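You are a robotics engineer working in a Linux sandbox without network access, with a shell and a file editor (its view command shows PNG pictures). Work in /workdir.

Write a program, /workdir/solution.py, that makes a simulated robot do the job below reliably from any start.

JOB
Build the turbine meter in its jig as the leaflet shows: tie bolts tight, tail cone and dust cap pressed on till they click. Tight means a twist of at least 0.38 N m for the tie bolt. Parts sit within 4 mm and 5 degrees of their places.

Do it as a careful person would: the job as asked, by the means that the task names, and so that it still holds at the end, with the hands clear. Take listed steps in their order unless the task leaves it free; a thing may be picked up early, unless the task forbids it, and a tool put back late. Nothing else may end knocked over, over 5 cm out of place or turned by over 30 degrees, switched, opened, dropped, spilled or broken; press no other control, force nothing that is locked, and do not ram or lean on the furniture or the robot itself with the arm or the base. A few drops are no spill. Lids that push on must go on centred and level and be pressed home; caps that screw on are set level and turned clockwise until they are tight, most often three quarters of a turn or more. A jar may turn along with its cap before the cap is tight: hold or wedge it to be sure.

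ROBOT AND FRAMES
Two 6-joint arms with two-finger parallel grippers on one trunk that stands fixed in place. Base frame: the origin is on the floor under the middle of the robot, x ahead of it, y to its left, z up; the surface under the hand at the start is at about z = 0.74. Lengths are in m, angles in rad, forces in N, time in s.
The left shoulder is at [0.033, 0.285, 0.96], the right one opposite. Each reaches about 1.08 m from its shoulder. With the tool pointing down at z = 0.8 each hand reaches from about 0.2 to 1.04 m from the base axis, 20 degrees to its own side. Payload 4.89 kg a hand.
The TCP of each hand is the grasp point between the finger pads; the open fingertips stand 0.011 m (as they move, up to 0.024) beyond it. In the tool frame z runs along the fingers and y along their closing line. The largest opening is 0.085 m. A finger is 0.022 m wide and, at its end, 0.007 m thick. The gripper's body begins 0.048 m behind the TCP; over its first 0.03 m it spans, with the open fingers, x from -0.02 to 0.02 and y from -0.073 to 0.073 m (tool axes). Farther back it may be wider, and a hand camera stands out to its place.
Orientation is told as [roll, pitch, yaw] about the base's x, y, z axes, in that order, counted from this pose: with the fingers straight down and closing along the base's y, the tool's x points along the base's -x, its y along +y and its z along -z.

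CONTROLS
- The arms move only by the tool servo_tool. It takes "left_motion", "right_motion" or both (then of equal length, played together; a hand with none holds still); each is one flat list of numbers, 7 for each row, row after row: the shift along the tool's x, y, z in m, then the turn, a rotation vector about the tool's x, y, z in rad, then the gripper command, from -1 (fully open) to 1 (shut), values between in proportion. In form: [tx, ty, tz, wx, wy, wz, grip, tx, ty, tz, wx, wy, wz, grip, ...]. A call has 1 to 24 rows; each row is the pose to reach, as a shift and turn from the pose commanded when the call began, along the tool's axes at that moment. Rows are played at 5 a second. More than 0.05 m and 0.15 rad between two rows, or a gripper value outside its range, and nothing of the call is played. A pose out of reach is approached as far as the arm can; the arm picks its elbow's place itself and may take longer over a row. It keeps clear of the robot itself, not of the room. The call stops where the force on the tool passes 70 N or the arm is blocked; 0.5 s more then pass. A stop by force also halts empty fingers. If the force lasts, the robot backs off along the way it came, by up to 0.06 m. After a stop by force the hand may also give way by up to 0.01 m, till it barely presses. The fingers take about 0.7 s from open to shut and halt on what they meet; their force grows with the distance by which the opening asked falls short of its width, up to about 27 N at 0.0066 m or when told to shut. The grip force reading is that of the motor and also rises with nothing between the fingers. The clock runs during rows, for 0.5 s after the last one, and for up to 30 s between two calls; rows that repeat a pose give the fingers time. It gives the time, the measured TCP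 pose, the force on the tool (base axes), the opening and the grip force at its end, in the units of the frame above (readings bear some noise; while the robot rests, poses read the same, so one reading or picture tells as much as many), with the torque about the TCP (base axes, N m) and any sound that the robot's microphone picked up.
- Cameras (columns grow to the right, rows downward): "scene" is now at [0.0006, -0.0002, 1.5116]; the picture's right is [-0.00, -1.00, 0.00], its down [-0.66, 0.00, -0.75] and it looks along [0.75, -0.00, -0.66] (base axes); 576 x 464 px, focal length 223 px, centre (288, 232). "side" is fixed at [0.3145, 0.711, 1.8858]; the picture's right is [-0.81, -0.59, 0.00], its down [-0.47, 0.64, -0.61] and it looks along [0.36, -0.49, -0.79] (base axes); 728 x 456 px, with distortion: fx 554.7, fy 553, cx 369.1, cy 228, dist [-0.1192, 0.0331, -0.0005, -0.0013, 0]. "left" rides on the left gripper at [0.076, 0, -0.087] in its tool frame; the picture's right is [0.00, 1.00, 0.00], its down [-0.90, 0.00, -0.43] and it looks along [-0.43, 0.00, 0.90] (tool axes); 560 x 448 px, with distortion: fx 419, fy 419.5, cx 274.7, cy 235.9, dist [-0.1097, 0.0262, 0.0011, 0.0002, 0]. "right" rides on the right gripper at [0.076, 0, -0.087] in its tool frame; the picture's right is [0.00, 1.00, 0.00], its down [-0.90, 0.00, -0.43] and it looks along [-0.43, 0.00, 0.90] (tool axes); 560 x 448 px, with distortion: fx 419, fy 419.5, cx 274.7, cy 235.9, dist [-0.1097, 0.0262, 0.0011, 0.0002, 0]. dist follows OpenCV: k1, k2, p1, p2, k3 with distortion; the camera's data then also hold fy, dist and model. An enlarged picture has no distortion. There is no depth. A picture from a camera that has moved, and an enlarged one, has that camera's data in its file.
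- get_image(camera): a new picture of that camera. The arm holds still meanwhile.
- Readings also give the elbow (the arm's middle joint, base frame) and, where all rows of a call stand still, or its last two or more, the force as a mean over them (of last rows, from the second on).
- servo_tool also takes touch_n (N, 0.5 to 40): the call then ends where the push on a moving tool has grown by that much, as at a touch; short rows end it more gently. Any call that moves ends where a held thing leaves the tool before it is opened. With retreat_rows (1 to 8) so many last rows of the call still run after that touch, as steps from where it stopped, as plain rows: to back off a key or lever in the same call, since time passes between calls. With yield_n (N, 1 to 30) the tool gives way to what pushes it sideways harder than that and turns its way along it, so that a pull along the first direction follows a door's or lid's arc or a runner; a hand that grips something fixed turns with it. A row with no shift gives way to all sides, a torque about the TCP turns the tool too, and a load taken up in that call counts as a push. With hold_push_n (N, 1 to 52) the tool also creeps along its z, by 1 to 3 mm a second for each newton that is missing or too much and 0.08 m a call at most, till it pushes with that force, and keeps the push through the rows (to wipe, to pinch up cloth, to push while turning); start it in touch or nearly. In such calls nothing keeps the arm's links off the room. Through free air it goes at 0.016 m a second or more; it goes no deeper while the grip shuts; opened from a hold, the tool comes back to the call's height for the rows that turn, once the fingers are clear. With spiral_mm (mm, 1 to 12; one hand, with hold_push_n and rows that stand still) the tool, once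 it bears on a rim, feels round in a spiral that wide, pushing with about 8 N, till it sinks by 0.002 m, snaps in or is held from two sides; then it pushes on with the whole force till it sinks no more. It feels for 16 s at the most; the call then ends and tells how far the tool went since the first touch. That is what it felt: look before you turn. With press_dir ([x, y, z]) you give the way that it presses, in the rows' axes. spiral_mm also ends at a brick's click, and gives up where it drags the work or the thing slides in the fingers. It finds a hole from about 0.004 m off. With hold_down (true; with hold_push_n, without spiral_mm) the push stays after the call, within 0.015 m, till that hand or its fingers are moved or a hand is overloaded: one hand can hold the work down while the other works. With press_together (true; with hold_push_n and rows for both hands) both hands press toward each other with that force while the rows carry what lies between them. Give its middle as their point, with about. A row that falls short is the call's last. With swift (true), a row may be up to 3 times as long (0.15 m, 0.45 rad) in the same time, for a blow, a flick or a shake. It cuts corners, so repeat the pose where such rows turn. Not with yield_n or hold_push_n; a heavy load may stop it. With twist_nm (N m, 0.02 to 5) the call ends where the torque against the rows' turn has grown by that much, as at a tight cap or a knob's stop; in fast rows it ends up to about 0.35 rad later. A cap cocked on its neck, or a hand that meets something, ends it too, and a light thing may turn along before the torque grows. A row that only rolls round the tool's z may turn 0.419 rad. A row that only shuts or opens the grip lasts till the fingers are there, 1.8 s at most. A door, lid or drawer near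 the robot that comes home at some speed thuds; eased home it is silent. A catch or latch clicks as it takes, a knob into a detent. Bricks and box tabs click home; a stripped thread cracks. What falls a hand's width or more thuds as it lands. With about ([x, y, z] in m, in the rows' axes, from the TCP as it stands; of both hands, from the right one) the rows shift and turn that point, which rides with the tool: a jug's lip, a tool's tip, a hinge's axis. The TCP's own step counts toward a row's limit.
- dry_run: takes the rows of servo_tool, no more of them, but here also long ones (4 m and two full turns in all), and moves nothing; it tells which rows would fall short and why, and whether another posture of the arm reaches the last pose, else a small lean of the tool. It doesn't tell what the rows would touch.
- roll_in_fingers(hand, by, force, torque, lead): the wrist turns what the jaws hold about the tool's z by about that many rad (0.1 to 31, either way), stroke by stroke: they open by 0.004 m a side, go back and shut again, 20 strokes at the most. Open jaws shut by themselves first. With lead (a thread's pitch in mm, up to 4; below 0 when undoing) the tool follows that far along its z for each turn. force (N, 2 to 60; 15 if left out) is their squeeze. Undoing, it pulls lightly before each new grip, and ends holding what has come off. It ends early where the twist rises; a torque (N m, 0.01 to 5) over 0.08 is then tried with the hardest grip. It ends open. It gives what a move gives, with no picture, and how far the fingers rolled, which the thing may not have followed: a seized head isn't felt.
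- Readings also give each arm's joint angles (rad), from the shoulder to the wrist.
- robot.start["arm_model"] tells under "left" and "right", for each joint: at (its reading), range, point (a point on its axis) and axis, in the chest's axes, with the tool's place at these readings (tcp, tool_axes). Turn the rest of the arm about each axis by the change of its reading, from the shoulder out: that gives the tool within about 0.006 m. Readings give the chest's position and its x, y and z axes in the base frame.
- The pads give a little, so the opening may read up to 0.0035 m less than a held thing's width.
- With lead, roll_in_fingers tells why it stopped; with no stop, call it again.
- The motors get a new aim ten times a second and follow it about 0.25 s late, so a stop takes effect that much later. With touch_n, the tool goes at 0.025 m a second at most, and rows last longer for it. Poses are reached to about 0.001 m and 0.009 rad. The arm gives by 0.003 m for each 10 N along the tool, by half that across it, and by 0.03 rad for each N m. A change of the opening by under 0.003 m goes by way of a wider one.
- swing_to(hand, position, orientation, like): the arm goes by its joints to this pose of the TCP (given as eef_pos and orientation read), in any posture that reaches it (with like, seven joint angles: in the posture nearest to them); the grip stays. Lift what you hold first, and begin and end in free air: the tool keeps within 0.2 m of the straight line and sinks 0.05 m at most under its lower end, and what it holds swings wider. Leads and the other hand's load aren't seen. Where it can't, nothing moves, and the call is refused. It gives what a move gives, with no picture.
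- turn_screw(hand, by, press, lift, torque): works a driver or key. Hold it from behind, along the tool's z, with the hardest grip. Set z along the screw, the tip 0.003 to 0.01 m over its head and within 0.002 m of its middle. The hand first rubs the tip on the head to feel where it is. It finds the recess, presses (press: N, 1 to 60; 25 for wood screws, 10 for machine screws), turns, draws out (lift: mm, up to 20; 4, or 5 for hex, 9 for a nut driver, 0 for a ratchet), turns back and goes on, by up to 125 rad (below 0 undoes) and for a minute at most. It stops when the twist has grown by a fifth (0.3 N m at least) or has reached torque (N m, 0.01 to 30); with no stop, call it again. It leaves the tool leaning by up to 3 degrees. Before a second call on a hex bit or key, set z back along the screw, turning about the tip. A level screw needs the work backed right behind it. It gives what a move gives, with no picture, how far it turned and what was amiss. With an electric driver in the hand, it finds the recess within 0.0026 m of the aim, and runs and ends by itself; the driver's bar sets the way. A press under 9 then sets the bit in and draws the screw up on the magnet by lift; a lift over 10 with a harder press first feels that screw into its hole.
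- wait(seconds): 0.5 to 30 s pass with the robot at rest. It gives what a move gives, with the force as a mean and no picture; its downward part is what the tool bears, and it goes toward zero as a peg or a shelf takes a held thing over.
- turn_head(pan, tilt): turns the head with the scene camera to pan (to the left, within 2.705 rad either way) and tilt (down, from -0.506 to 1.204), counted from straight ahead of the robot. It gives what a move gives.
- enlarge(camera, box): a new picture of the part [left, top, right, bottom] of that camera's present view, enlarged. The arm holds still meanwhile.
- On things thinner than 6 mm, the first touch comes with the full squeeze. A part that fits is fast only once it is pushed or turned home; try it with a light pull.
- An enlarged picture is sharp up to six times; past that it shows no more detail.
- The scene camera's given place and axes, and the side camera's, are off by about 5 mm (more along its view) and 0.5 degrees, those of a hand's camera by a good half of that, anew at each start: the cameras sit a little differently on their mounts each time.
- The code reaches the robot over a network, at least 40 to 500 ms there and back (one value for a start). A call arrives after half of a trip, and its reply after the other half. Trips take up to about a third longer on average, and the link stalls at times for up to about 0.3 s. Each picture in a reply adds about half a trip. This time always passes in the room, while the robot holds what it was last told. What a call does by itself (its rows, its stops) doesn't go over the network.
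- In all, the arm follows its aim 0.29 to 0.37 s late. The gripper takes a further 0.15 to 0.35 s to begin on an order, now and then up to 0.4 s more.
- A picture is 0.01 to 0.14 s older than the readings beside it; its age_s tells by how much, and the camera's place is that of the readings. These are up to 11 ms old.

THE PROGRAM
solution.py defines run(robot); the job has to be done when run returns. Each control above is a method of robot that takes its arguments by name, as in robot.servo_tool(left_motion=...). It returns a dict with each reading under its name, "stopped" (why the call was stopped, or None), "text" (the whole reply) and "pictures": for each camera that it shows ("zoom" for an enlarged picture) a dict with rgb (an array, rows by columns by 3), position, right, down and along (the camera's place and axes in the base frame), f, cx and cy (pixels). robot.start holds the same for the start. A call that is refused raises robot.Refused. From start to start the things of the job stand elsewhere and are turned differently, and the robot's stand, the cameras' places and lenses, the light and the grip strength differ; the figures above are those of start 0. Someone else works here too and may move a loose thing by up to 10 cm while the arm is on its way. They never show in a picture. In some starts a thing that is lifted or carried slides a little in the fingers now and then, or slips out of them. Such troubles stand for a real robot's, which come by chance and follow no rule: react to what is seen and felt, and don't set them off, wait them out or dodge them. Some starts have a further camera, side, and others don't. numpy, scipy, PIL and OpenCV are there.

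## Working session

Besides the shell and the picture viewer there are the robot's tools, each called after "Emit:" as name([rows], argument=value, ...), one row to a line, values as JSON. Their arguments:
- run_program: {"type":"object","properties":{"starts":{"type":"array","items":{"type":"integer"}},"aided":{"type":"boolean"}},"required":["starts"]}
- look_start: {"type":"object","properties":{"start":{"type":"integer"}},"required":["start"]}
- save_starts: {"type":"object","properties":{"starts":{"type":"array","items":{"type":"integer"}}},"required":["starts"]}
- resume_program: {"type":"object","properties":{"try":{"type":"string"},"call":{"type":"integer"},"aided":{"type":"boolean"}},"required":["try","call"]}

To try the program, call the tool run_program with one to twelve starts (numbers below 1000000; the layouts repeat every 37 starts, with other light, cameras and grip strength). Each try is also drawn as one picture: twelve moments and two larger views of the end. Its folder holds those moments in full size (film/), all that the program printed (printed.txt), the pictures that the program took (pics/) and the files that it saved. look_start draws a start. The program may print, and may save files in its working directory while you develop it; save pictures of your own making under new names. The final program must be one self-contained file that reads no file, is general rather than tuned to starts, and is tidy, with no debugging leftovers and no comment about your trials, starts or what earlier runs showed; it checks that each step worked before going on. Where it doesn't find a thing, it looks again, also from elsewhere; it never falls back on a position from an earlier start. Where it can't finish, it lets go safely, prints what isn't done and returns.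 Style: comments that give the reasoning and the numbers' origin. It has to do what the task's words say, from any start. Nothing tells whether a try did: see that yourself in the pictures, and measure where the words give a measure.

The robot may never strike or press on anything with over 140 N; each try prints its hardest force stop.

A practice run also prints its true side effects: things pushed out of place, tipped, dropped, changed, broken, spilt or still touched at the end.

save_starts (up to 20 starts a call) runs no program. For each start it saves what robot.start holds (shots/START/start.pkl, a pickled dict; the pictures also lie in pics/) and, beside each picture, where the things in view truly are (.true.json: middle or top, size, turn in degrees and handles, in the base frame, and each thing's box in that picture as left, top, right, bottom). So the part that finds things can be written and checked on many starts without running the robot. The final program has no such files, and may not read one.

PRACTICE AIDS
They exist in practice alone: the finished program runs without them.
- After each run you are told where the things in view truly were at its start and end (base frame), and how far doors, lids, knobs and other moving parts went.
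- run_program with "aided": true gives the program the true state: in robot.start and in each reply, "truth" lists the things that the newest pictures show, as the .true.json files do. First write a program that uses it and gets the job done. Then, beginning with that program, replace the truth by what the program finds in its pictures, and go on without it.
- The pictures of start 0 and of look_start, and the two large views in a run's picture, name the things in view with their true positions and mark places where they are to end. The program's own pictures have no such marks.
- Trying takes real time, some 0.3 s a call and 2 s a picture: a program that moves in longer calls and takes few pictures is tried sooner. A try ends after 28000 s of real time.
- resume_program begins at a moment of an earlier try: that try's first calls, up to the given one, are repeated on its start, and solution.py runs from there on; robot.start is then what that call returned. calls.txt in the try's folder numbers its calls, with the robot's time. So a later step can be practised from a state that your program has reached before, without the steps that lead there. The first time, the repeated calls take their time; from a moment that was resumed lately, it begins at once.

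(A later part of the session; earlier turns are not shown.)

```bash
cd /workdir; cat src/c_vision.py
```

```text
# --------------------------------------------------------------------------
# Fitting shapes to pictures
# --------------------------------------------------------------------------

class View:
    """An undistorted picture with its camera's pose (x right, y down, z ahead)."""
    DIRECTIONS = 12  # edges are sorted by direction in steps of 15 degrees

    def __init__(self, picture, camera=None, tool=None, opening=None):
        self.rgb, self.f = picture["rgb"], picture["f"]
        self.centre = np.array([picture["cx"], picture["cy"]]) - 0.5
        if "dist" in picture:
            lens = np.diag([self.f, picture.get("fy", self.f), 1.0])
            ideal = np.diag([self.f, self.f, 1.0])
            lens[:2, 2] = ideal[:2, 2] = self.centre
            self.rgb = cv2.undistort(self.rgb, lens, np.array(picture["dist"]), None, ideal)
        self.camera = given_camera(picture) if camera is None else camera
        self.tool, self.opening = tool, opening
        self.hands = [] if tool is None else [(tool, finger_boxes(opening))]
        self.image = cv2.GaussianBlur(self.rgb.astype(np.float32), (0, 0), 0.8)
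        # A root evens out contrast, so that black parts show their edges too.
        self.image = 16 * np.sqrt(self.image + 4)
        self.size = np.array(self.rgb.shape[1::-1])
        self.screens = []  # things that may hide what is fitted
        self.unexplained = np.ones(self.rgb.shape[:2], np.float32)
        self._maps = {}

    @property
    def eye(self):
        return self.camera[:3, 3]

    def project(self, points):
        local = (np.asarray(points) - self.eye) @ self.camera[:3, :3]
        return self.f * local[..., :2] / np.maximum(local[..., 2:], 1e-3) + self.centre

    def rays(self, pixels):
        flat = (np.asarray(pixels, float) - self.centre) / self.f
        return np.concatenate([flat, np.ones_like(flat[..., :1])], -1) @ self.camera[:3, :3].T

    def on_plane(self, pixels, point, normal):
        rays = self.rays(pixels)
        return self.eye + rays * ((point - self.eye) @ normal) / (rays @ normal)[..., None]

    def scale(self, point):
        """Pixels to the metre at this point."""
        return self.f / max((point - self.eye) @ self.camera[:3, 2], 0.02)

    def shows(self, points, border=4):
        """Whether points lie in the picture and not behind a hand."""
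        pixels = self.project(points)
        inside = ((pixels > border) & (pixels < self.size - 1 - border)).all(-1)
        for tool, boxes in self.hands:
            eye = carry(inverse(tool), self.eye)
            ray = carry(inverse(tool), points) - eye + 1e-9
            for low, high in boxes:
                enter, leave = (low - 0.5 * MM - eye) / ray, (high + 0.5 * MM - eye) / ray
                first = np.minimum(enter, leave).max(-1)
                inside &= (first > np.maximum(enter, leave).min(-1)) | (first > 1)
        return inside

    def outline(self, shape, frame, whole=True, border=4):
        """The shape's visible edge points: in the room, as pixels, and their normals there."""
        points, tangents = shape.edges(carry(inverse(frame), self.eye), whole)
        points, tangents = carry(frame, points), tangents @ frame[:3, :3].T
        seen = self.shows(points, border)
        for screen in self.screens:
            local = inverse(screen.frame)
            seen &= ~screen.shape.hides(carry(local, points), carry(local, self.eye))
        points, pixels = points[seen], self.project(points[seen])
        along = unit(self.project(points + 0.1 * MM * tangents[seen]) - pixels)
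        return points, pixels, along[:, ::-1] * [1, -1]

    def nearest_edges(self, pixels, normals, reach):
        """How far along each normal the likeliest edge lies, and whether there is one."""
        steps = np.arange(-np.ceil(reach) - 1.5, np.ceil(reach) + 1.6, 0.5)
        lines = []
        for aside in (-1.5, 0, 1.5):
            spots = (pixels + aside * normals[:, ::-1] * [1, -1])[:, None]
            spots = (spots + steps[:, None] * normals[:, None]).astype(np.float32)
            lines.append(cv2.remap(self.image, spots, None, cv2.INTER_LINEAR,
                                   borderMode=cv2.BORDER_REPLICATE))
        mean = sum(lines) / 3
        across = np.linalg.norm(mean[:, 2:] - mean[:, :-2], axis=-1)
        along = np.linalg.norm(lines[2] - lines[0], axis=-1)[:, 2:-2] / 3
        before, here, after, steps = across[:, :-2], across[:, 1:-1], across[:, 2:], steps[2:-2]
        # An edge is a peak above the grain that runs within 25 degrees of the model's.
        peak = (here >= before) & (here > after) & (here > 2) & (along < 0.47 * here)
        merit = peak * np.sqrt(here) * np.exp(-(steps / reach) ** 2 * 1.5)
        best = np.arange(len(pixels)), merit.argmax(1)
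        bend = np.minimum(before[best] - 2 * here[best] + after[best], -1e-6)
        offsets = steps[best[1]] + np.clip(0.25 * (before[best] - after[best]) / bend, -0.5, 0.5)
        return offsets, merit[best] > 0

    def tint(self, pixels):
        """The logarithms of red and of blue against green; shade leaves them alone."""
        colours = np.log(cv2.remap(self.rgb, pixels.astype(np.float32), None, cv2.INTER_LINEAR) + 8.0)
        return colours[..., [0, 2]] - colours[..., [1]]

    def explain(self, cloud):
        """Takes the edges of a known thing out of later searches."""
        pixels = np.round(self.project(cloud[self.shows(cloud)])).astype(int)
        if len(pixels):
            dots = np.ones_like(self.unexplained)
            dots[pixels[:, 1], pixels[:, 0]] = 0
            width = 1 + 2 * int(3 * MM * self.scale(cloud.mean(0)))
            self.unexplained *= cv2.erode(dots, np.ones((width, width)))
            self._maps = {}

    def edge_maps(self, shrink):
        """For each direction, how much each pixel of the shrunk picture is an edge of it."""
        if shrink not in self._maps:
            small, wanted = (cv2.resize(each, None, fx=1 / shrink, fy=1 / shrink,
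                                        interpolation=cv2.INTER_AREA)
                             for each in (self.image, self.unexplained))
            dx, dy = (cv2.Sobel(small, -1, *order) / 8 for order in ((1, 0), (0, 1)))
            xx, xy, yy = (dx * dx).sum(-1), (dx * dy).sum(-1), (dy * dy).sum(-1)
            power = xx + yy + 1e-6
            # Shading makes a broad slope; an edge stands out from the slope round it.
            ridge = np.maximum(np.sqrt(power) - 0.85 * cv2.blur(np.sqrt(power), (5, 5)), 0)
            strength = wanted * ridge ** 2 / (ridge ** 2 + 0.8)
            maps = []
            for angle in np.arange(self.DIRECTIONS) * np.pi / self.DIRECTIONS:
                c, s = np.cos(angle), np.sin(angle)
                share = (c * c * xx + 2 * c * s * xy + s * s * yy) / power
                maps.append(cv2.GaussianBlur((strength * share ** 6).astype(np.float32),
                                             (0, 0), 0.8))
            self._maps[shrink] = maps
        return self._maps[shrink]

    def slide(self, shape, frame, doubt, whole=True, grain=0.6 * MM, normal=UP):
        """Slides the shape by up to doubt in the plane of normal. Gives the best match and pose."""
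        middle = carry(frame, shape.middle)
        shrink = max(1, int(round(grain * self.scale(middle))))
        maps = self.edge_maps(shrink)
        # What lies outside the picture counts as not matched, or any scrap would do.
        _, pixels, normals = self.outline(shape, frame, whole, border=-np.inf)
        if len(pixels) < 12:
            return 0.0, frame
        every = 1 + len(pixels) // 250
        cells = np.round((pixels[::every] + 0.5) / shrink - 0.5).astype(int)
        kinds = np.arctan2(normals[::every, 1], normals[::every, 0]) / np.pi * self.DIRECTIONS
        reach = int(doubt * self.scale(middle) / shrink)
        steps = np.arange(-reach, reach + 1) * shrink
        spots = self.project(middle) + np.stack(np.meshgrid(steps, steps), -1)
        shifts = self.on_plane(spots, middle, normal) - middle
        # A straight edge matches anywhere along itself, so a slight slope favours the middle.
        # It steepens beyond doubt, which a glancing view of the plane soon reaches.
        far = (shifts ** 2).sum(-1) / doubt ** 2
        total = (-len(cells) * (0.01 * far + np.maximum(far - 2, 0))).astype(np.float32)
        for (u, v), kind in zip(cells, np.round(kinds).astype(int) % self.DIRECTIONS):
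            left, top = max(u - reach, 0), max(v - reach, 0)
            patch = maps[kind][top:max(v + reach + 1, 0), left:max(u + reach + 1, 0)]
            left, top = left - u + reach, top - v + reach
            total[top:top + patch.shape[0], left:left + patch.shape[1]] += patch
        _, match, _, (column, row) = cv2.minMaxLoc(total)
        return match / len(cells), shifted(frame, shifts[row, column])


def given_camera(picture):
    axes = np.column_stack([picture[name] for name in ("right", "down", "along")])
    return pose(picture["position"], Rotation.from_matrix(axes).as_matrix())


def edge_equations(view, shape, frame, pivot, reach, whole=True):
    """Linear equations for a shift and a turn about pivot that puts the outline on its edges.

    Gives the rows, their right sides in pixels, and for each outline point whether an
    edge lies within reach of it.
    """
    points, pixels, normals = view.outline(shape, frame, whole)
    if len(points) == 0:
        return np.zeros((0, 6)), np.zeros(0), np.zeros(0, bool)
    near = reach * view.scale(points.mean(0))
    reach = max(near, 1.5)
    offsets, found = view.nearest_edges(pixels, normals, reach)
    depth = (points - view.eye) @ view.camera[:3, 2]
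    away = -((pixels - view.centre) * normals).sum(1) / view.f
    pull = np.c_[normals, away] @ view.camera[:3, :3].T * (view.f / depth)[:, None]
    weights = found / np.sqrt(1 + (offsets / (0.3 * reach)) ** 2)
    rows = np.c_[pull, np.cross(points - pivot, pull)] * weights[:, None]
    return rows, offsets * weights, found & (abs(offsets) < max(near, 0.8))


def nudged(frame, step, pivot):
    """The frame after a shift and a turn about pivot."""
    rotation = turn(step[3:])
    return pose(pivot + step[:3] + rotation @ (frame[:3, 3] - pivot), rotation @ frame[:3, :3])


FREE = (20 * MM, 20 * MM, 20 * MM, 0.5, 0.5, 0.5)
STANDING = (20 * MM, 20 * MM, 0.01 * MM, 1e-4, 1e-4, 0.5)
COARSE_TO_FINE = np.array([1.2, 0.9, 0.7, 0.5, 0.4, 0.3, 0.3, 0.25]) * MM


def refine(views, shape, frame, slack=FREE, axes=np.eye(3), whole=True, reaches=COARSE_TO_FINE):
    """Fits the pose to the edges. Gives the share of the outline that is matched, and the pose.

    slack: how far the pose may be from the first guess, along and about the given axes.
    """
    # Neighbouring edge points err together, so each counts as good to about 2 pixels.
    spring = 2 * np.kron(np.eye(2), axes.T) / np.array(slack)[:, None]
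    moved = np.zeros(6)
    for reach in np.maximum(reaches, shape.blur):
        pivot = carry(frame, shape.middle)
        rows, sides, matched = zip(*[edge_equations(view, shape, frame, pivot, reach, whole)
                                     for view in views])
        step = np.linalg.lstsq(np.vstack([*rows, spring]),
                               np.concatenate([*sides, -spring @ moved]), rcond=None)[0]
        frame, moved = nudged(frame, step, pivot), moved + step
    return min(each.mean() if len(each) >= 20 else 0.0 for each in matched), frame


def evidence(views, shape, frame):
    """How many more points of the outline the pictures bear out than not."""
    matched = [edge_equations(view, shape, frame, frame[:3, 3], 0.5 * MM)[2] for view in views]
    return (2 * np.concatenate(matched) - 1).sum()


def best_yaw(view, shape, frame, span, doubt=1.5 * MM, normal=UP):
    """Turns the shape about its axis, within span, to where its extras match best."""
    return best_of(view.slide(shape, spun(frame, angle), doubt, normal=normal)
                   for angle in np.arange(-span / 2, span / 2 + 1e-6, 3 * DEG))


def sighted(views, shape, frame, doubt, grain):
    """Slides the shape in two views, and puts it where their lines of sight cross."""
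    matches, found = zip(*[view.slide(shape, frame, doubt, False, grain, view.camera[:3, 2])
                           for view in views])
    rays = [unit(carry(each, shape.middle) - view.eye) for each, view in zip(found, views)]
    across = [np.eye(3) - np.outer(ray, ray) for ray in rays]
    point = np.linalg.solve(sum(across), sum(each @ view.eye for each, view in zip(across, views)))
    gap = np.linalg.norm(across[0] @ (point - views[0].eye))
    return np.mean(matches) - gap / 0.03, shifted(frame, point - carry(frame, shape.middle))


def rectify(view, shape, frame, doubt):
    """Shifts the view's camera till it shows the shape at this pose. Says whether it could."""
    axes = view.camera[:3, :3]
    seen = view.slide(shape, frame, doubt, grain=0.3 * MM, normal=axes[:, 2])[1]
    match, seen = refine([view], shape, seen, [doubt] * 2 + [1e-5] * 4, axes)
    note("rectify", "mark", match, axes.T @ (seen - frame)[:3, 3] / MM, view=view, shape=shape, fit=seen)
    if match > 0.3:
        view.camera = shifted(view.camera, (frame - seen)[:3, 3])
    return match > 0.3


def attitudes(shape):
    """Axes that sample the ways in which the shape may lie, 6 mm apart at its core's far ends."""
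    step = min(6 * MM / np.hypot(shape.radius, shape.height / 2), 20 * DEG)
    if shape in RODS:
        leans = np.array([70, 80, 90, 100, 110] + [-80, -90, -100] * (shape is KEY)) * DEG
    else:
        leans = np.linspace(0, np.pi, 1 + 2 * round(np.pi / 2 / step))
        leans = leans[leans < (91 if shape in REVERSIBLE else 181) * DEG]
    return [about_z(yaw) @ turn([lean, 0, 0]) for lean in leans
            for yaw in np.linspace(0, 2 * np.pi, 1 + int(2 * np.pi * abs(np.sin(lean)) / step), False)]
```

```bash
cd /workdir; cat src/d_hand.py src/e_board.py
```

```text
# --------------------------------------------------------------------------
# The arms
# --------------------------------------------------------------------------

OPEN = 85 * MM
# The hand camera as drawn: it looks 25.5 degrees inward from beside the fingers.
CAMERA_MOUNT = pose((0.076, 0, -0.087), turn([0, -25.47 * DEG, 0]) @ about_z(np.pi / 2))


def tip_reach(opening):
    """How far the fingertips stand beyond the TCP: they swing on links of 55 mm."""
    return np.sqrt((55 * MM) ** 2 - (opening / 2 - 6.5 * MM) ** 2) - 30.7 * MM


def finger_boxes(opening):
    """Pad, finger and linkage of either side as boxes (low and high corner) in the tool's frame."""
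    boxes = []
    for half_width, inner, outer, back, front in ((11, 0, 7, 38, 0), (7.5, 7, 14, 38, 6),
                                                  (18, 0, 33, 100, 38)):
        for side in (-1, 1):
            corners = np.array([(-half_width, inner, -back), (half_width, outer, -front)]) * MM
            corners = (corners + [0, opening / 2, tip_reach(opening)]) * [1, side, 1]
            boxes.append((corners.min(0), corners.max(0)))
    return boxes


# Palm, wrist, camera with its bracket, and the box opposite it, as seen by the other hand.
BODY_BOXES = np.array([[(-20, -45, -100), (20, 45, -48)], [(-45, -45, -300), (45, 45, -100)],
                       [(38, -16, -126), (100, 16, -81)], [(-56, -19, -121), (-35, 19, -83)]]) * MM


@functools.cache
def hand_boxes(opening):
    knuckles = 63 * MM + opening / 8  # they span 73 mm a side when open, and hardly fold in
    return np.concatenate([finger_boxes(opening), BODY_BOXES,
                           [[(-14 * MM, -knuckles, -0.1), (14 * MM, knuckles, -0.04)]]])


def clearance(tool, opening, cloud, least=0.012):
    """The least distance between the hand and a cloud of points, if under least."""
    x, y, z = tool[:3, :3].T @ (cloud - tool[:3, 3]).T
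    for low, high in hand_boxes(opening):
        near = np.flatnonzero(z < high[2] + least)
        near = near[(y[near] > low[1] - least) & (y[near] < high[1] + least)]
        local = np.c_[x[near], y[near], z[near]]
        gaps = np.maximum(np.maximum(low - local, local - high), 0)
        least = np.sqrt((gaps * gaps).sum(1).min(initial=least ** 2))
    return least


def tool_axes(yaw, pitch=0.0):
    """Fingers down, turned by yaw, then tipped by pitch away from the camera's side."""
    return about_z(yaw) @ turn([0, -pitch, 0]) @ TOOL_DOWN


class Arm:
    # From robot.start["arm_model"]: upper arm plus forearm, the wrist's offsets to the side
    # and ahead, and from the wrist to the TCP.
    LENGTH, SIDEWAYS, AHEAD, HAND = 0.817, 0.134, 0.100, 0.242
    SPARE = 6 * MM  # keeps the elbow bent by 0.24 rad
    ROLL = 2.8  # the last joint turns 3.05 rad either way
    TILT = 63 * DEG  # any flatter, and the wrist would come down to the bench

    def __init__(self, robot, side):
        self.robot, self.side = robot, side
        self.inward = 1 if side == "right" else -1
        self.shoulder = np.array([0.06, -0.42 * self.inward, 0.96])
        # Parked, the hand is over the gap between the robot and the bench.
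        self.park = pose((0.45, -0.40 * self.inward, 1.15), TOOL_DOWN)
        self.mount, self.lens = CAMERA_MOUNT, robot.start["pictures"][side]
        self.reply = robot.start
        self.aim = self.tool  # the pose last commanded, which rows are counted from
        self.asked = OPEN
        self.clicks = 0  # how many the microphone has picked up

    def read(self, name):
        return np.array(self.reply[f"{self.side}_{name}"])

    @property
    def tool(self):
        axes = Rotation.from_euler("xyz", self.read("orientation")).as_matrix()
        return pose(self.read("eef_pos"), axes @ TOOL_DOWN)

    @property
    def opening(self):
        return float(self.read("grip_width"))

    @property
    def force(self):
        return self.read("wrist_force")

    def holds(self, width):
        """Whether the fingers are shut on something this wide. The pads give by up to 3.5 mm."""
        return self.asked == 0 and -4.5 * MM < self.opening - width < 1.5 * MM

    # ---- reach

    def heading(self, point):
        return np.arctan2(*(point - self.shoulder)[1::-1])

    def posture(self, tool):
        """The reach that is left at this pose, and the last joint's angle."""
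        wrist = tool[:3, 3] - self.HAND * tool[:3, 2] - self.shoulder
        distance = np.hypot(*wrist[:2])
        if distance < 0.27:  # the hand would meet its own shoulder
            return -1.0, 0.0
        heading = np.arctan2(wrist[1], wrist[0]) - self.inward * np.arcsin(self.SIDEWAYS / distance)
        across = np.array([-np.sin(heading), np.cos(heading), 0])
        x, y, z = tool[:3, 2]
        ahead = unit([-z * across[1], z * across[0], x * across[1] - y * across[0]])  # z cross across
        joint = wrist - self.AHEAD * ahead - self.inward * self.SIDEWAYS * across
        roll = np.arctan2(-tool[:3, 1] @ ahead, -tool[:3, 0] @ ahead)
        return min(self.LENGTH - self.SPARE - np.linalg.norm(joint), (distance - 0.27) / 4), roll

    def strain(self, tool, lift):
        """What it costs to work at this pose and to come and go by lift; infinite if out of reach."""
        (spare, roll), (spare_above, _) = self.posture(tool), self.posture(shifted(tool, lift))
        spare = min(spare, spare_above)
        if spare < 0 or abs(roll) > self.ROLL or -tool[2, 2] < np.cos(self.TILT):
            return np.inf
        return (roll / 3) ** 2 + (1 - min(spare / 0.025, 1)) ** 2

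    def leaned(self, tool, pivot=None, most=50 * DEG):
        """The pose, with the fingers tipped outward about pivot just as far as reach demands."""
        pivot = tool[:3, 3] if pivot is None else pivot
        axis = about_z(self.heading(pivot)) @ [0, -1, 0]
        for angle in np.arange(0, most, 1 * DEG):
            trial = nudged(tool, np.r_[0, 0, 0, angle * axis], pivot)
            if self.posture(trial)[0] >= 0:
                return trial
        return None

    # ---- moving

    def line(self, start, goal, step, angle):
        """Poses from start to goal. The wrist turns the way that its range allows."""
        ends = []
        for tool in (start, goal):
            upright = tool[:3, :3] @ TOOL_DOWN
            yaw, middle = yaw_of(upright), self.heading(tool[:3, 3]) + self.posture(tool)[1]
            ends.append(np.r_[tool[:3, 3], turn_vector(swing(UP, upright[:, 2]))[:2],
                              middle + wrap(yaw - middle)])
        change = ends[1] - ends[0]
        count = 1 + int(max(np.linalg.norm(change[:3]) / step, np.linalg.norm(change[3:]) / angle))
        return [pose(x[:3], turn([*x[3:5], 0]) @ tool_axes(x[5]))
                for x in np.linspace(*ends, count + 1)[1:]]

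    def play(self, poses, opening=None, **options):
        """Runs through the poses. Gives why the robot stopped, or None."""
        self.asked = self.asked if opening is None else float(np.clip(opening, 0, OPEN))
        for first in range(0, len(poses), 24):
            chunk, rows = poses[first:first + 24], []
            for tool in chunk:
                step = inverse(self.aim) @ tool
                rows += [*step[:3, 3], *turn_vector(step), 1 - 2 * self.asked / OPEN]
            self.take(self.robot.servo_tool(**{self.side + "_motion": [float(x) for x in rows]},
                                            **options), chunk[-1])
            if self.reply["stopped"]:
                return self.reply["stopped"]
        return None

    def take(self, reply, goal=None):
        """Notes a reply. The robot resets its commanded pose wherever it falls short."""
        self.reply = reply
        self.clicks += any(line.startswith("heard") and ("snap" in line or "click" in line)
                           for line in reply["text"].splitlines())
        miss = np.eye(4) if goal is None else inverse(goal) @ self.tool
        # Play in the joints accounts for up to 3 mm and 0.015 rad.
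        arrived = np.linalg.norm(miss[:3, 3]) < 3.5 * MM and np.linalg.norm(turn_vector(miss)) < 0.02
        self.aim = goal if goal is not None and arrived and not reply["stopped"] else self.tool

    def move(self, goal, opening=None, step=0.03, angle=0.12, **options):
        """Goes straight to goal; the repeated row lets the arm come to rest."""
        return self.play(self.line(self.aim, goal, step, angle) + [goal], opening, **options)

    def steer(self, goal, point=(0, 0, 0), **options):
        """Like move, but counted from where this point of the hand truly is.

        A turn of under 0.008 rad is the wrist's play, and would only swing to the other side.
        """
        true = self.tool
        axes = (self.aim if angle_between(self.aim, true) < 0.008 else true)[:3, :3]
        self.aim = pose(carry(true, point) - axes @ point, axes)
        return self.move(goal, **options)

    def press(self, poses, force, **options):
        """Like play, while the tool presses straight down with this force."""
        down = [float(x) for x in -self.aim[2, :3]]
        return self.play(poses, hold_push_n=force, press_dir=down, **options)

    def grip(self, opening):
        self.play([self.aim], opening)

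    def rest(self, seconds=0.5):
        self.take(self.robot.wait(seconds=seconds), self.aim)

    # ---- looking

    def viewing(self, point, axes, distance):
        """The pose with these axes from which the camera looks straight at point."""
        return pose(point - axes @ carry(CAMERA_MOUNT, [0, 0, distance]), axes)

    def look(self, point=None, size=None, box=(0, 0, 560, 448)):
        """An enlarged picture: of box, or of a patch of this size around point."""
        if point is not None:
            lens = self.lens
            local = carry(inverse(self.tool @ self.mount), point)
            local[2] = max(local[2], 0.05)
            pixel = cv2.projectPoints(local, np.zeros(3), np.zeros(3), np.eye(3),
                                      np.array(lens["dist"], float))[0].ravel()
            whole = np.array(lens["rgb"].shape[1::-1])
            # Six times is the most that adds detail.
            half = whole / 2 * np.clip(size * lens["f"] / local[2] / whole[1], 1 / 6, 1)
            middle = np.clip(pixel * lens["f"] + [lens["cx"], lens["cy"]], half, whole - half)
            box = (*(middle - half), *(middle + half))
        picture = self.robot.enlarge(camera=self.side, box=[float(x) for x in box])
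        picture = picture["pictures"]["zoom"]
        # The TCP's reading has the truer place. The picture's own axes are a second
        # reading of the orientation, so the two are averaged.
        tool = self.tool
        second = (given_camera(picture) @ inverse(CAMERA_MOUNT))[:3, :3]
        tool = pose(tool[:3, 3], turn(turn_vector(second @ tool[:3, :3].T) / 2) @ tool[:3, :3])
        return View(picture, tool @ self.mount, tool, self.opening)


# --------------------------------------------------------------------------
# The board. Its frame lies on its top face under the jig's axis, with x toward
# the leaflet. Its fittings keep their places on it.
# --------------------------------------------------------------------------

BOARD_TOP = 0.748  # first guess of the height; the calibration measures it
BOARD_THICKNESS = 8 * MM
BOARD_LOW, BOARD_HIGH = np.array([-0.13, -0.36]), np.array([0.17, 0.36])
PEGS = [(x, y, 0) for y in (0.118, 0.2) for x in (-0.08, 0.002)]
SLEEVES = [(0.05, y, 0) for y in (-0.235, -0.28, -0.325)]
RAILS = [(0.1233, y, 0) for y in (-0.2674, -0.3464)]
GASKET_LEVEL = 9.3 * MM  # on the shoulder of its peg
KEY_PLACE = pose((0.109, -0.2555, 0.013), turn([np.pi / 2, 0, 0]))  # lying across the rails
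# Loose parts lie between the bench's front edge and the leaflet.
FIELD_LOW, FIELD_HIGH = np.array([-0.19, -0.57]), np.array([0.225, 0.57])


def block(low, high, step=3):
    """A box (mm) as a cloud of points."""
    sides = [np.linspace(a, b, 2 + int((b - a) / step)) for a, b in zip(low, high)]
    return np.stack(np.meshgrid(*sides), -1).reshape(-1, 3) * MM


# The leaflet is set up a little differently each time. It stays behind this leaning wall.
LEAFLET = block((0, -290, 0), (0, 290, 280), 8) @ turn([0, 20 * DEG, 0]).T + (0.195, 0, -BOARD_THICKNESS)
# The board's outline and the lettering on it.
MARKINGS = block((*BOARD_LOW / MM, -8), (*BOARD_HIGH / MM, 0))
MARKINGS = np.vstack([MARKINGS[np.isclose(MARKINGS[:, :2], BOARD_LOW).any(1)
                               | np.isclose(MARKINGS[:, :2], BOARD_HIGH).any(1)],
                      block((152, 220, 0), (164, 330, 0))])


def off_board(points):
    """The level step from the board to each point (board frame); zero on the board."""
    points = np.asarray(points)[..., :2]
    return points - np.clip(points, BOARD_LOW, BOARD_HIGH)


def rests(shape, place):
    """The ways the shape may rest near this place: on the board, beside it, or across its edge."""
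    beyond = np.maximum(BOARD_LOW - place[:2], place[:2] - BOARD_HIGH)
    doubt = 8 * MM
    ways = [pose((*place[:2], 0))] * int(beyond.max() < max(shape.span - shape.radius, doubt))
    ways += [pose((*place[:2], -BOARD_THICKNESS))] * int(beyond.max() > shape.radius - doubt)
    if -doubt < beyond.max() < shape.span + doubt:
        outward = np.diag(np.sign(place[:2]))[beyond > -shape.radius]
        for x, y in [*outward] + [unit(outward.sum(0))] * (len(outward) == 2):
            # Its rim is on the bench, and the board's edge is one to two radii from there.
            for lever in np.linspace(shape.radius, 2 * shape.span, 3):
                lean = min(np.arcsin(BOARD_THICKNESS / lever), 42 * DEG)
                axes = turn(lean * np.array([-y, x, 0]))
                foot = np.r_[place[:2], shape.radius * np.sin(lean) - BOARD_THICKNESS]
                ways.append(pose(foot - axes[:, 2] * [1, 1, 0] * shape.height / 2, axes))
    return ways


def find_board(view):
    """Matches the brown board on the green bench. Gives the board's frame."""
    cell = 5 * MM
    xs, ys = np.arange(-0.1, 1.5, cell), np.arange(-1.4, 1.4, cell)
    plane = np.stack([*np.meshgrid(xs, ys, indexing="ij"), np.full((len(xs), len(ys)), BOARD_TOP)], -1)
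    colours = np.log(view.rgb.astype(np.float32) + 12)
    redness = colours[..., 0] - colours[..., 1]
    redness = np.clip(redness - np.median(redness), -0.12, 0.2)
    plan = cv2.remap(redness, view.project(plane).astype(np.float32), None, cv2.INTER_LINEAR)
    half = 90
    steps = np.arange(-half, half + 1) * cell
    grid = np.stack(np.meshgrid(steps, steps, indexing="ij"), -1)
    plan = np.pad(plan, half)
    best = (-np.inf, None)
    for yaw in np.arange(-88, 89, 1.5) * DEG:  # the robot stands on the front side
        local = grid @ about_z(yaw)[:2, :2]
        outside = np.maximum(BOARD_LOW - local, local - BOARD_HIGH).max(-1)
        inner, rim = (outside < 0) & (outside > -0.05), (outside > 0) & (outside < 0.04)
        template = (inner / inner.sum() - rim / rim.sum()).astype(np.float32)
        _, contrast, _, (column, row) = cv2.minMaxLoc(cv2.matchTemplate(plan, template, cv2.TM_CCORR))
        if contrast > best[0]:
            best = contrast, pose((xs[row], ys[column], BOARD_TOP), about_z(yaw))
    return best[1]


def calibrate(sights, jig):
    """Finds the cameras' true mounts and the jig's pose from views of the jig.

    sights: (arm, view) pairs. Turning the hand moves a wrong mount's idea of the jig about,
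    so the mounts are right when all views agree. Gives the worst view's match and the jig.
    """
    arms = list(dict.fromkeys(arm for arm, _ in sights))
    found = [refine([view], BASE, view.slide(BASE, jig, 15 * MM)[1])[1]
             for _, view in sights]
    seen = [inverse(view.camera) @ frame for (_, view), frame in zip(sights, found)]
    # How firmly each view holds the jig, softened by the noise of the arm's readings.
    weights = []
    for (_, view), frame in zip(sights, found):
        rows = edge_equations(view, BASE, frame, view.eye, 0.3 * MM)[0]
        spread = np.linalg.inv(rows.T @ rows / 4 + np.eye(6)) + np.diag([(0.12 * MM) ** 2] * 3 + [4e-4 ** 2] * 3)
        weights.append(np.linalg.cholesky(np.linalg.inv(spread)).T)

    def unpack(x):
        mounts = {arm: CAMERA_MOUNT @ pose(x[4 + 6 * k:][:3], turn(x[7 + 6 * k:][:3]))
                  for k, arm in enumerate(arms)}
        return pose(jig[:3, 3] + x[:3], about_z(x[3]) @ jig[:3, :3]), mounts

    def misfit(x):
        frame, mounts = unpack(x)
        parts = [x[4:] / np.tile([4 * MM] * 3 + [0.008] * 3, len(arms))]  # the mounts' tolerance
        for (arm, view), local, weight in zip(sights, seen, weights):
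            camera = view.tool @ mounts[arm]
            error = camera @ local @ inverse(frame)
            eye = camera[:3, 3]
            parts.append(weight @ np.r_[carry(error, eye) - eye, turn_vector(error)])
        return np.concatenate(parts)

    x = least_squares(misfit, np.zeros(4 + 6 * len(arms)), loss="soft_l1", f_scale=2, x_scale=MM).x
    jig, mounts = unpack(x)
    for arm, view in sights:
        arm.mount, view.camera = mounts[arm], view.tool @ mounts[arm]
    return [refine([view], BASE, jig, slack=[0.15 * MM] * 3 + [1e-3] * 3, reaches=[0.3 * MM] * 2)[0]
            for _, view in sights], jig
```

```bash
cd /workdir; cat src/e_parts.py
```

```text
def headroom(tool, opening):
    """How far the hand may sink from this pose (board frame).

    The fingertips keep 1.2 mm over the board or the bench, the rest of the hand 8 mm.
    """
    tips = [(x * MM, side * (opening / 2 + y * MM), tip_reach(opening) - back * MM)
            for x in (-11, 0, 11) for y, back in ((0, 0), (7, 0), (14, 6)) for side in (-1, 1)]
    tips = carry(tool, tips)
    floor = -BOARD_THICKNESS * (np.linalg.norm(off_board(tips), axis=1) > 1.5 * MM)
    body = (hand_boxes(opening)[4:] * tool[2, :3]).min(1).sum(1).min() + tool[2, 3]
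    return min((tips[:, 2] - floor).min() - 1.2 * MM, body - 8 * MM)


# --------------------------------------------------------------------------
# The parts
# --------------------------------------------------------------------------

class Thing:
    """A shape and its pose in the room; None while that isn't known."""

    def __init__(self, shape, frame=None):
        self.shape, self.frame = shape, frame

    @property
    def cloud(self):
        return carry(self.frame, self.shape.cloud)

    def middle(self, frame=None):
        return carry(self.frame if frame is None else frame, self.shape.middle)


class Part(Thing):
    """A thing to be picked up.

    tint: its usual colour, as View.tint gives it.
    width: the diameter at which it is gripped; zone: between which heights over its foot it
    has that diameter; tips: how high the fingertips should be (all in mm).
    """

    def __init__(self, name, shape, tint, width, zone, tips):
        super().__init__(shape)
        self.name, self.tint = name, np.array(tint)
        self.width, self.zone, self.tips = width * MM, np.array(zone) * MM, tips * MM
        self.propped = False  # its height and lean are known, whatever it rests on
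        self.haunts = []  # the poses to look at first, should it get lost
        self.misses = []  # places where a close look didn't find it
        self.bumps = []  # the tool's poses where it met something on its way to the part

    def grasp(self, yaw, pitch):
        """The tool's pose in the part's frame.

        Tipped pads take it near their leading corner. Fingers that lie square to its axis
        go 6 mm past that, at the zone's middle; from below, they take the zone's other end.
        """
        axes, over = tool_axes(yaw, pitch), np.clip(abs(pitch) / (60 * DEG) - 1, 0, 1)
        contact = [5 * MM * np.clip(np.sin(2 * pitch) / 0.53, -1, 1), 0,
                   tip_reach(self.width) - 12 * MM * min(over, 1 - over)]
        return pose(UP * (self.tips + over * (self.zone.sum() - 2 * self.tips)) - axes @ contact, axes)

    def bite(self, hold):
        """Over what length the pads bear on the part."""
        heights = np.arange(*self.zone, 0.2 * MM)
        x, _, z = carry(inverse(hold), heights[:, None] * UP).T
        return 0.2 * MM * ((abs(x) < 11 * MM) & (z < tip_reach(self.width))).sum()

    def stances(self):
        """The grasps worth trying as it stands or lies now, each with its cost."""
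        if lean_of(self.frame) < 45 * DEG and self.shape is not KEY:
            return [((pitch / 20) ** 2, self.grasp(yaw * DEG, pitch * DEG))
                    for yaw in range(0, 360, 15) for pitch in range(-32, 41, 8)]
        # In a slanting grasp the hand can stand the part up or lay it down. The fingers close
        # along a line that is level both ways: for the key, that of its short arm.
        yaw = np.pi / 2 if self.shape is KEY else np.arctan2(self.frame[2, 1], self.frame[2, 0])
        flips = range(0, 360, 30 if lean_of(self.frame) > 160 * DEG else 180)
        return [(abs(pitch - 60) / 20 + abs(shift) / 20,
                 shifted(self.grasp(yaw + flip * DEG, sign * pitch * DEG), UP * shift * MM))
                for flip in flips for shift in (0, -4, 2, 4)
                for sign in (-1, 1) for pitch in (38, 45, 50, 55, 60, 90, 120, 135, 145)]

    def laid(self, like, spot, heading):
        """Its poses lying like this at the spot, with its top within 40 degrees of the heading."""
        ways = [like]
        if lean_of(like) > 135 * DEG:
            ways = turns(pose(axes=ALONG_X), self.shape.period)
        ways = [about_z(heading + yaw * DEG - np.arctan2(way[1, 2], way[0, 2])) @ way[:3, :3]
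                for way in ways for yaw in range(-40, 41, 20)]
        return [pose(spot - axes @ self.shape.middle * [1, 1, 0]
                     - UP * (self.shape.cloud @ axes[2]).min(), axes) for axes in ways]

    def sits(self, seats, slack, frame=None):
        """Whether it is within slack of a seat, and turned from it by 4 degrees for each 3 mm."""
        frame = self.frame if frame is None else frame
        return any(np.linalg.norm(self.middle(frame) - self.middle(seat)) < slack
                   and (angle_between(frame, seat) if self.shape.period
                        else np.linalg.norm(frame[:3, 2] - seat[:3, 2])) < slack / (43 * MM)
                   for seat in seats)

    def discord(self, view, frame):
        """Zero if the picture has the part's colour at this pose, more as it differs."""
        points = carry(frame, self.shape.body[0].cloud[::3])
        points = points[view.shows(points)]
        if len(points) < 5:
            return 1.0
        # In deep shade a weak colour reads as none at all, hence the limit.
        tint = np.clip(np.median(view.tint(view.project(points)[None])[0], 0), -1.1, 1.1)
        # Light and camera may halve or double the saturation, and add a cast of about 0.1.
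        expected = self.tint * np.clip(tint @ self.tint / (self.tint @ self.tint), 0.55, 2)
        return max(np.linalg.norm(tint - expected) - 0.1 - 0.2 * np.linalg.norm(expected), 0.0)


def scattered_parts():
    """The biggest and most colourful come first: once found, they can't be taken for others."""
    return [Part("outlet flange", FLANGE, (-0.5, 0.33), 40, (12, 35), 17),
            Part("inlet spool", SPOOL, (-0.36, 0.28), 50, (0, 29), 10),
            Part("dust cap", CAP, (0.38, -0.58), 45.8, (0, 13), 2.5),
            Part("rotor", ROTOR, (1.0, -0.05), 30, (0, 13), 2.5),
            Part("clear housing", HOUSING, (-0.02, -0.01), 50, (10, 49), 28),
            Part("shaft carrier", CARRIER, (-0.01, 0.0), 50, (0, 13.5), 2.5),
            Part("pick-up collar", COLLAR, (0.04, -0.05), 59, (0, 14), 2.5),
            Part("flow straightener", STRAIGHTENER, (0.05, -0.13), 31.6, (0, 29.5), 20),
            Part("bearing", BEARING, (0.1, -0.06), 16, (0, 7.7), 1.5),
            Part("bearing", BEARING, (0.1, -0.06), 16, (0, 7.7), 1.5),
            Part("tail cone", CONE, (0.05, -0.08), 16, (0, 11.5), 2.5)]


def laid_out_parts(board):
    """The parts that begin on the board's fittings."""
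    gasket = "gasket", GASKET, (-0.39, -0.37), 50, (0, 4), -1
    bolt = "tie bolt", BOLT, (0.03, -0.03), 13, (130, 138), 131
    key = "hex key", KEY, (0.03, -0.03), 6.8, (0, 82), 61
    parts = []
    for kind, place in ([(gasket, pose(place + UP * GASKET_LEVEL)) for place in PEGS]
                        + [(bolt, pose(place)) for place in SLEEVES] + [(key, KEY_PLACE)]):
        parts.append(Part(*kind))
        parts[-1].frame, parts[-1].propped = board @ place, True
    return parts


# --------------------------------------------------------------------------
# Finding and measuring parts
# --------------------------------------------------------------------------

def likeliest(view, shape, ways, doubt):
    """Tries each of several poses. Gives the best match and pose."""
    match, frame = best_of(view.slide(shape, way, doubt, whole=False) for way in ways)
    if shape.period and lean_of(frame) < 45 * DEG:
        return best_yaw(view, shape, frame, shape.period)
    return match, frame


def search(part, views, board):
    """Looks all over the field for the part. Gives the merit and pose of the likeliest find."""
    def rated(view, match, frame):
        place = carry(inverse(board), part.middle(frame))
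        inside = (place[:2] > FIELD_LOW).all() and (place[:2] < FIELD_HIGH).all()
        misses = sum(apart(frame, miss) < 0.012 for miss in part.misses)
        return inside * match - 3 * part.discord(view, frame) - 0.15 * misses, frame, place, view

    spots = block((*FIELD_LOW / MM + 20, 0), (*FIELD_HIGH / MM - 20, 0), 65)[::2]
    upright = [rated(view, *view.slide(part.shape, board @ pose(spot), 0.035, whole=False))
               for view in views for spot in spots[view.shows(carry(board, spots))]]
    finds = []
    for _, _, place, view in sorted(upright, key=lambda trial: -trial[0]):
        if len(finds) < 5 and all(np.linalg.norm(place - find[2]) > 0.015 for find in finds):
            ways = [board @ way for way in rests(part.shape, place)]
            finds.append(rated(view, *likeliest(view, part.shape, ways, 0.012)))
    return best_of(finds)[:2]


def strays(views, board):
    """Where the views show what is neither background nor a known thing; the plainest first."""
    cell, rim = 2 * MM, 25 * MM  # the field's rim shows the bench's edge and the leaflet
    xs, ys = (np.arange(low + rim, high - rim, cell) for low, high in zip(FIELD_LOW, FIELD_HIGH))
    plane = carry(board, np.stack([*np.meshgrid(xs, ys), np.zeros((len(ys), len(xs)))], -1))
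    cover = np.zeros(plane.shape[:2], np.float32)
    for view in views:
        view.explain(carry(board, MARKINGS))
        # Board and bench are plain, so a median over some 60 mm gives the background.
        image = np.clip(view.image, 0, 255).astype(np.uint8)
        odd = np.linalg.norm(view.image - cv2.medianBlur(image, 101), axis=-1)
        odd = np.clip(odd / 20 - 1, 0, 1) * cv2.erode(view.unexplained, np.ones((7, 7)))
        odd = cv2.remap(odd, view.project(plane).astype(np.float32), None, cv2.INTER_LINEAR)
        odd *= cv2.erode(view.shows(plane).astype(np.uint8), np.ones((7, 7)))
        cover = np.maximum(cover, cv2.GaussianBlur(odd, (0, 0), 2))
    # Shadows come to 0.35, a thin rod to 0.6.
    count, labels, _, middles = cv2.connectedComponentsWithStats((cover > 0.35).astype(np.uint8))
    order = sorted(range(1, count), key=lambda label: -(cover[labels == label] - 0.35).sum())
    return [carry(board, (*FIELD_LOW + rim + cell * middles[label], 0)) for label in order]


def depth_in(board, cloud):
    """How far the cloud reaches into the board or the bench; below zero if it is clear of them."""
    points = carry(inverse(board), cloud)
    inside = np.minimum(points[:, :2] - BOARD_LOW, BOARD_HIGH - points[:, :2]).min(1)
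    return np.maximum(np.minimum(-points[:, 2], inside), -points[:, 2] - BOARD_THICKNESS).max()


def recognise(part, views, guess, doubt, known, board):
    """Finds the part in two views, in any attitude. Gives the merit and the pose.

    known: the things that are near.
    """
    shape = part.shape
    for view, thing in itertools.product(views, known):
        if thing.shape is shape:
            view.explain(thing.cloud)
    grain = np.clip(shape.extent / 25, 0.5 * MM, 1.5 * MM)
    wide = np.r_[2 * grain, 1.5 * grain, grain, COARSE_TO_FINE]

    def rated(frame, reaches):
        for view in views:
            view.screens = known
        match, frame = refine(views, shape, frame, whole=False, reaches=reaches)
        # An outline that borrows the edges of another thing runs through something.
        cloud = carry(frame, np.vstack([piece.cloud for piece in shape.body]))
        inside = sum(piece.holds(carry(inverse(thing.frame), cloud)).mean()
                     for thing in known for piece in thing.shape.body)
        flaws = (3 * min(part.discord(view, frame) for view in views) + 2 * max(inside - 0.1, 0)
                 + max(depth_in(board, cloud) - 2 * MM, 0) / 0.03)
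        for view in views:
            view.screens = []
        return match - flaws, frame

    def tried(point, ways, doubt, grain, count):
        trials = [sighted(views, shape, pose(point - axes @ shape.middle, axes), doubt, grain)
                  for axes in ways]
        trials.sort(key=lambda trial: 3 * part.discord(views[0], trial[1]) - trial[0])
        return [rated(frame, wide) for _, frame in trials[:count]]

    fits = [rated(guess, COARSE_TO_FINE)]
    fits += tried(part.middle(guess), [guess[:3, :3]] + attitudes(shape), doubt, grain, 8)
    # A second, finer round about the best, with its look-alikes: level, turned over, slid along.
    frame = best_of(fits)[1]
    axes = frame[:3, :3]
    ways = [turn(np.array(step) * DEG) @ axes for step in itertools.product((-8, 0, 8), repeat=3)]
    ways += [swing(axes[:, 2], UP) @ axes] + [axes @ turn(np.pi * each) for each in np.eye(3)]
    fits += tried(part.middle(frame), ways, shape.extent / 2, grain / 2, 5)
    merit, frame = best_of(fits)
    for view in views:
        view.screens = known
    over = frame @ pose(2 * shape.middle, turn([np.pi, 0, 0]))
    if shape in REVERSIBLE and lean_of(frame) > 90 * DEG:
        frame = over
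    if shape is CAP:  # turned over, it has the same outline, and its inner rim besides
        frame = max(frame, over, key=lambda each: evidence(views, shape, each))
    if shape.extras:
        frame = best_of(refine(views, shape, best_yaw(view, shape, frame, shape.period)[1])
                        for view in views)[1]
    return merit, frame


def fit_propped(view, shape, known):
    """Measures a part whose height and lean are known."""
    ray = unit(carry(known, shape.middle) - view.eye)
    normal = UP if ray[2] < -0.5 else ray  # a glancing view doesn't tell the distance
    standing = lean_of(known) < 45 * DEG
    span = 24 * DEG if shape.period and standing else 0
    # Seen from above, a standing rod would match anywhere along itself.
    doubt, lean = (2.5 * MM, 1e-4) if shape in RODS and standing else (7 * MM, 0.03)
    return refine([view], shape, best_yaw(view, shape, known, span, doubt, normal)[1],
                  (2 * MM, 2 * MM, 0.2 * MM, lean, lean, 0.2))


def fit_resting(view, shape, known, board):
    """Measures a part that stands on the board, beside it, or across its edge."""
    ways = [board @ way for way in rests(shape, carry(inverse(board) @ known, shape.middle))]
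    trials = [view.slide(shape, way, 0.01, whole=False) for way in [known] + ways]
    slack = (0.01, 0.01, 2 * MM, 0.2, 0.2, 0.2)
    frame = best_of(refine([view], shape, frame, slack, whole=False)
                    for _, frame in sorted(trials, key=lambda trial: -trial[0])[:3])[1]
    match, frame = refine([view], shape, likeliest(view, shape, [frame], 1 * MM)[1], slack)
    middle = carry(frame, shape.middle)
    if lean_of(frame) < 2.5 * DEG:
        frame = nudged(frame, np.r_[0, 0, 0, turn_vector(swing(frame[:3, 2], UP))], middle)
    # One picture tells the distance poorly, but the lowest point rests on something.
    lowest = carry(frame, shape.cloud)[:, 2].min() - board[2, 3]
    error, ray = min(-lowest, -BOARD_THICKNESS - lowest, key=abs), middle - view.eye
    return match * (abs(error) < 5 * MM), shifted(frame, ray * error / ray[2])


def unspun(shape, frame, like):
    """A round part's turn about its axis is ours to choose: it is taken from like."""
    if shape.period:
        return frame
    return pose(frame[:3, 3], swing(like[:3, 2], frame[:3, 2]) @ like[:3, :3])


def pivoted(view, frame, angle):
    """The pose after a turn between the pads of the hand that took this view."""
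    pads = carry(view.tool, (0, 0, tip_reach(view.opening)))
    return nudged(frame, np.r_[0, 0, 0, view.tool[:3, 1] * angle], pads)


def fit_held(view, shape, guess):
    """Measures a part in the fingers. It may have slid down the pads, and turned there."""
    axes, best = view.tool[:3, :3], (0.0, guess)
    for slid, turned in sorted(itertools.product((0, 3, 6, 9), range(-24, 25, 6)),
                               key=lambda each: each[0] + abs(each[1])):
        frame = shifted(pivoted(view, guess, turned * DEG), -UP * slid * MM)
        frame = view.slide(shape, frame, 5 * MM, grain=0.3 * MM, normal=axes[:, 2])[1]
        trial = refine([view], shape, frame, (5 * MM, 5 * MM, 1.5 * MM, 0.02, 0.1, 0.1), axes)
        if trial[0] > best[0] + 0.02:
            best = trial
        if best[0] > 0.8:
            break
    return best


def find_tip(views, rod, frame):
    """Finds a held rod's lower end in two views, the hand's own first. Gives the match and pose.

    The rod may have turned a little between the pads, and slid up, or down to its zone's end.
    """
    shape, slides = RODS[rod.shape], np.arange(10 * MM, rod.tips - rod.zone[1], -5 * MM)
    match, end = best_of(sighted(views, shape, frame @ pose(UP * slid), 4 * MM, 0.25 * MM)
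                         for slid in slides)
    end = refine(views, shape, end, [2 * MM] * 3 + [1e-4] * 3)[1][:3, 3]
    pads = carry(frame, UP * (inverse(frame) @ views[0].tool)[2, 3])
    return match, pose(end, swing(frame[:3, 2], unit(pads - end)) @ frame[:3, :3])


def fit_held_rod(view, side, rod, guess):
    """Like fit_held, for a bolt or the key.

    The hand's own camera lies in the plane of the pads, so how a rod lies in that plane shows
    only in the view from the side. Its place along its axis shows only at its end.
    """
    shape, views, axes = rod.shape, [view, side], view.tool[:3, :3]
    frame = best_of(side.slide(shape, pivoted(view, guess, angle * DEG), 4 * MM, True, 0.3 * MM, axes[:, 1])
                    for angle in range(-24, 25))[1]
    slack = 3 * MM, 1.5 * MM, 1 * MM, 0.02, 0.1, 0.1
    frame = refine(views, shape, frame, slack, axes, reaches=COARSE_TO_FINE[:3])[1]
    frame = frame @ pose(UP * (inverse(frame) @ guess)[2, 3])
    return refine(views, shape, find_tip(views, rod, frame)[1], slack, axes)
```

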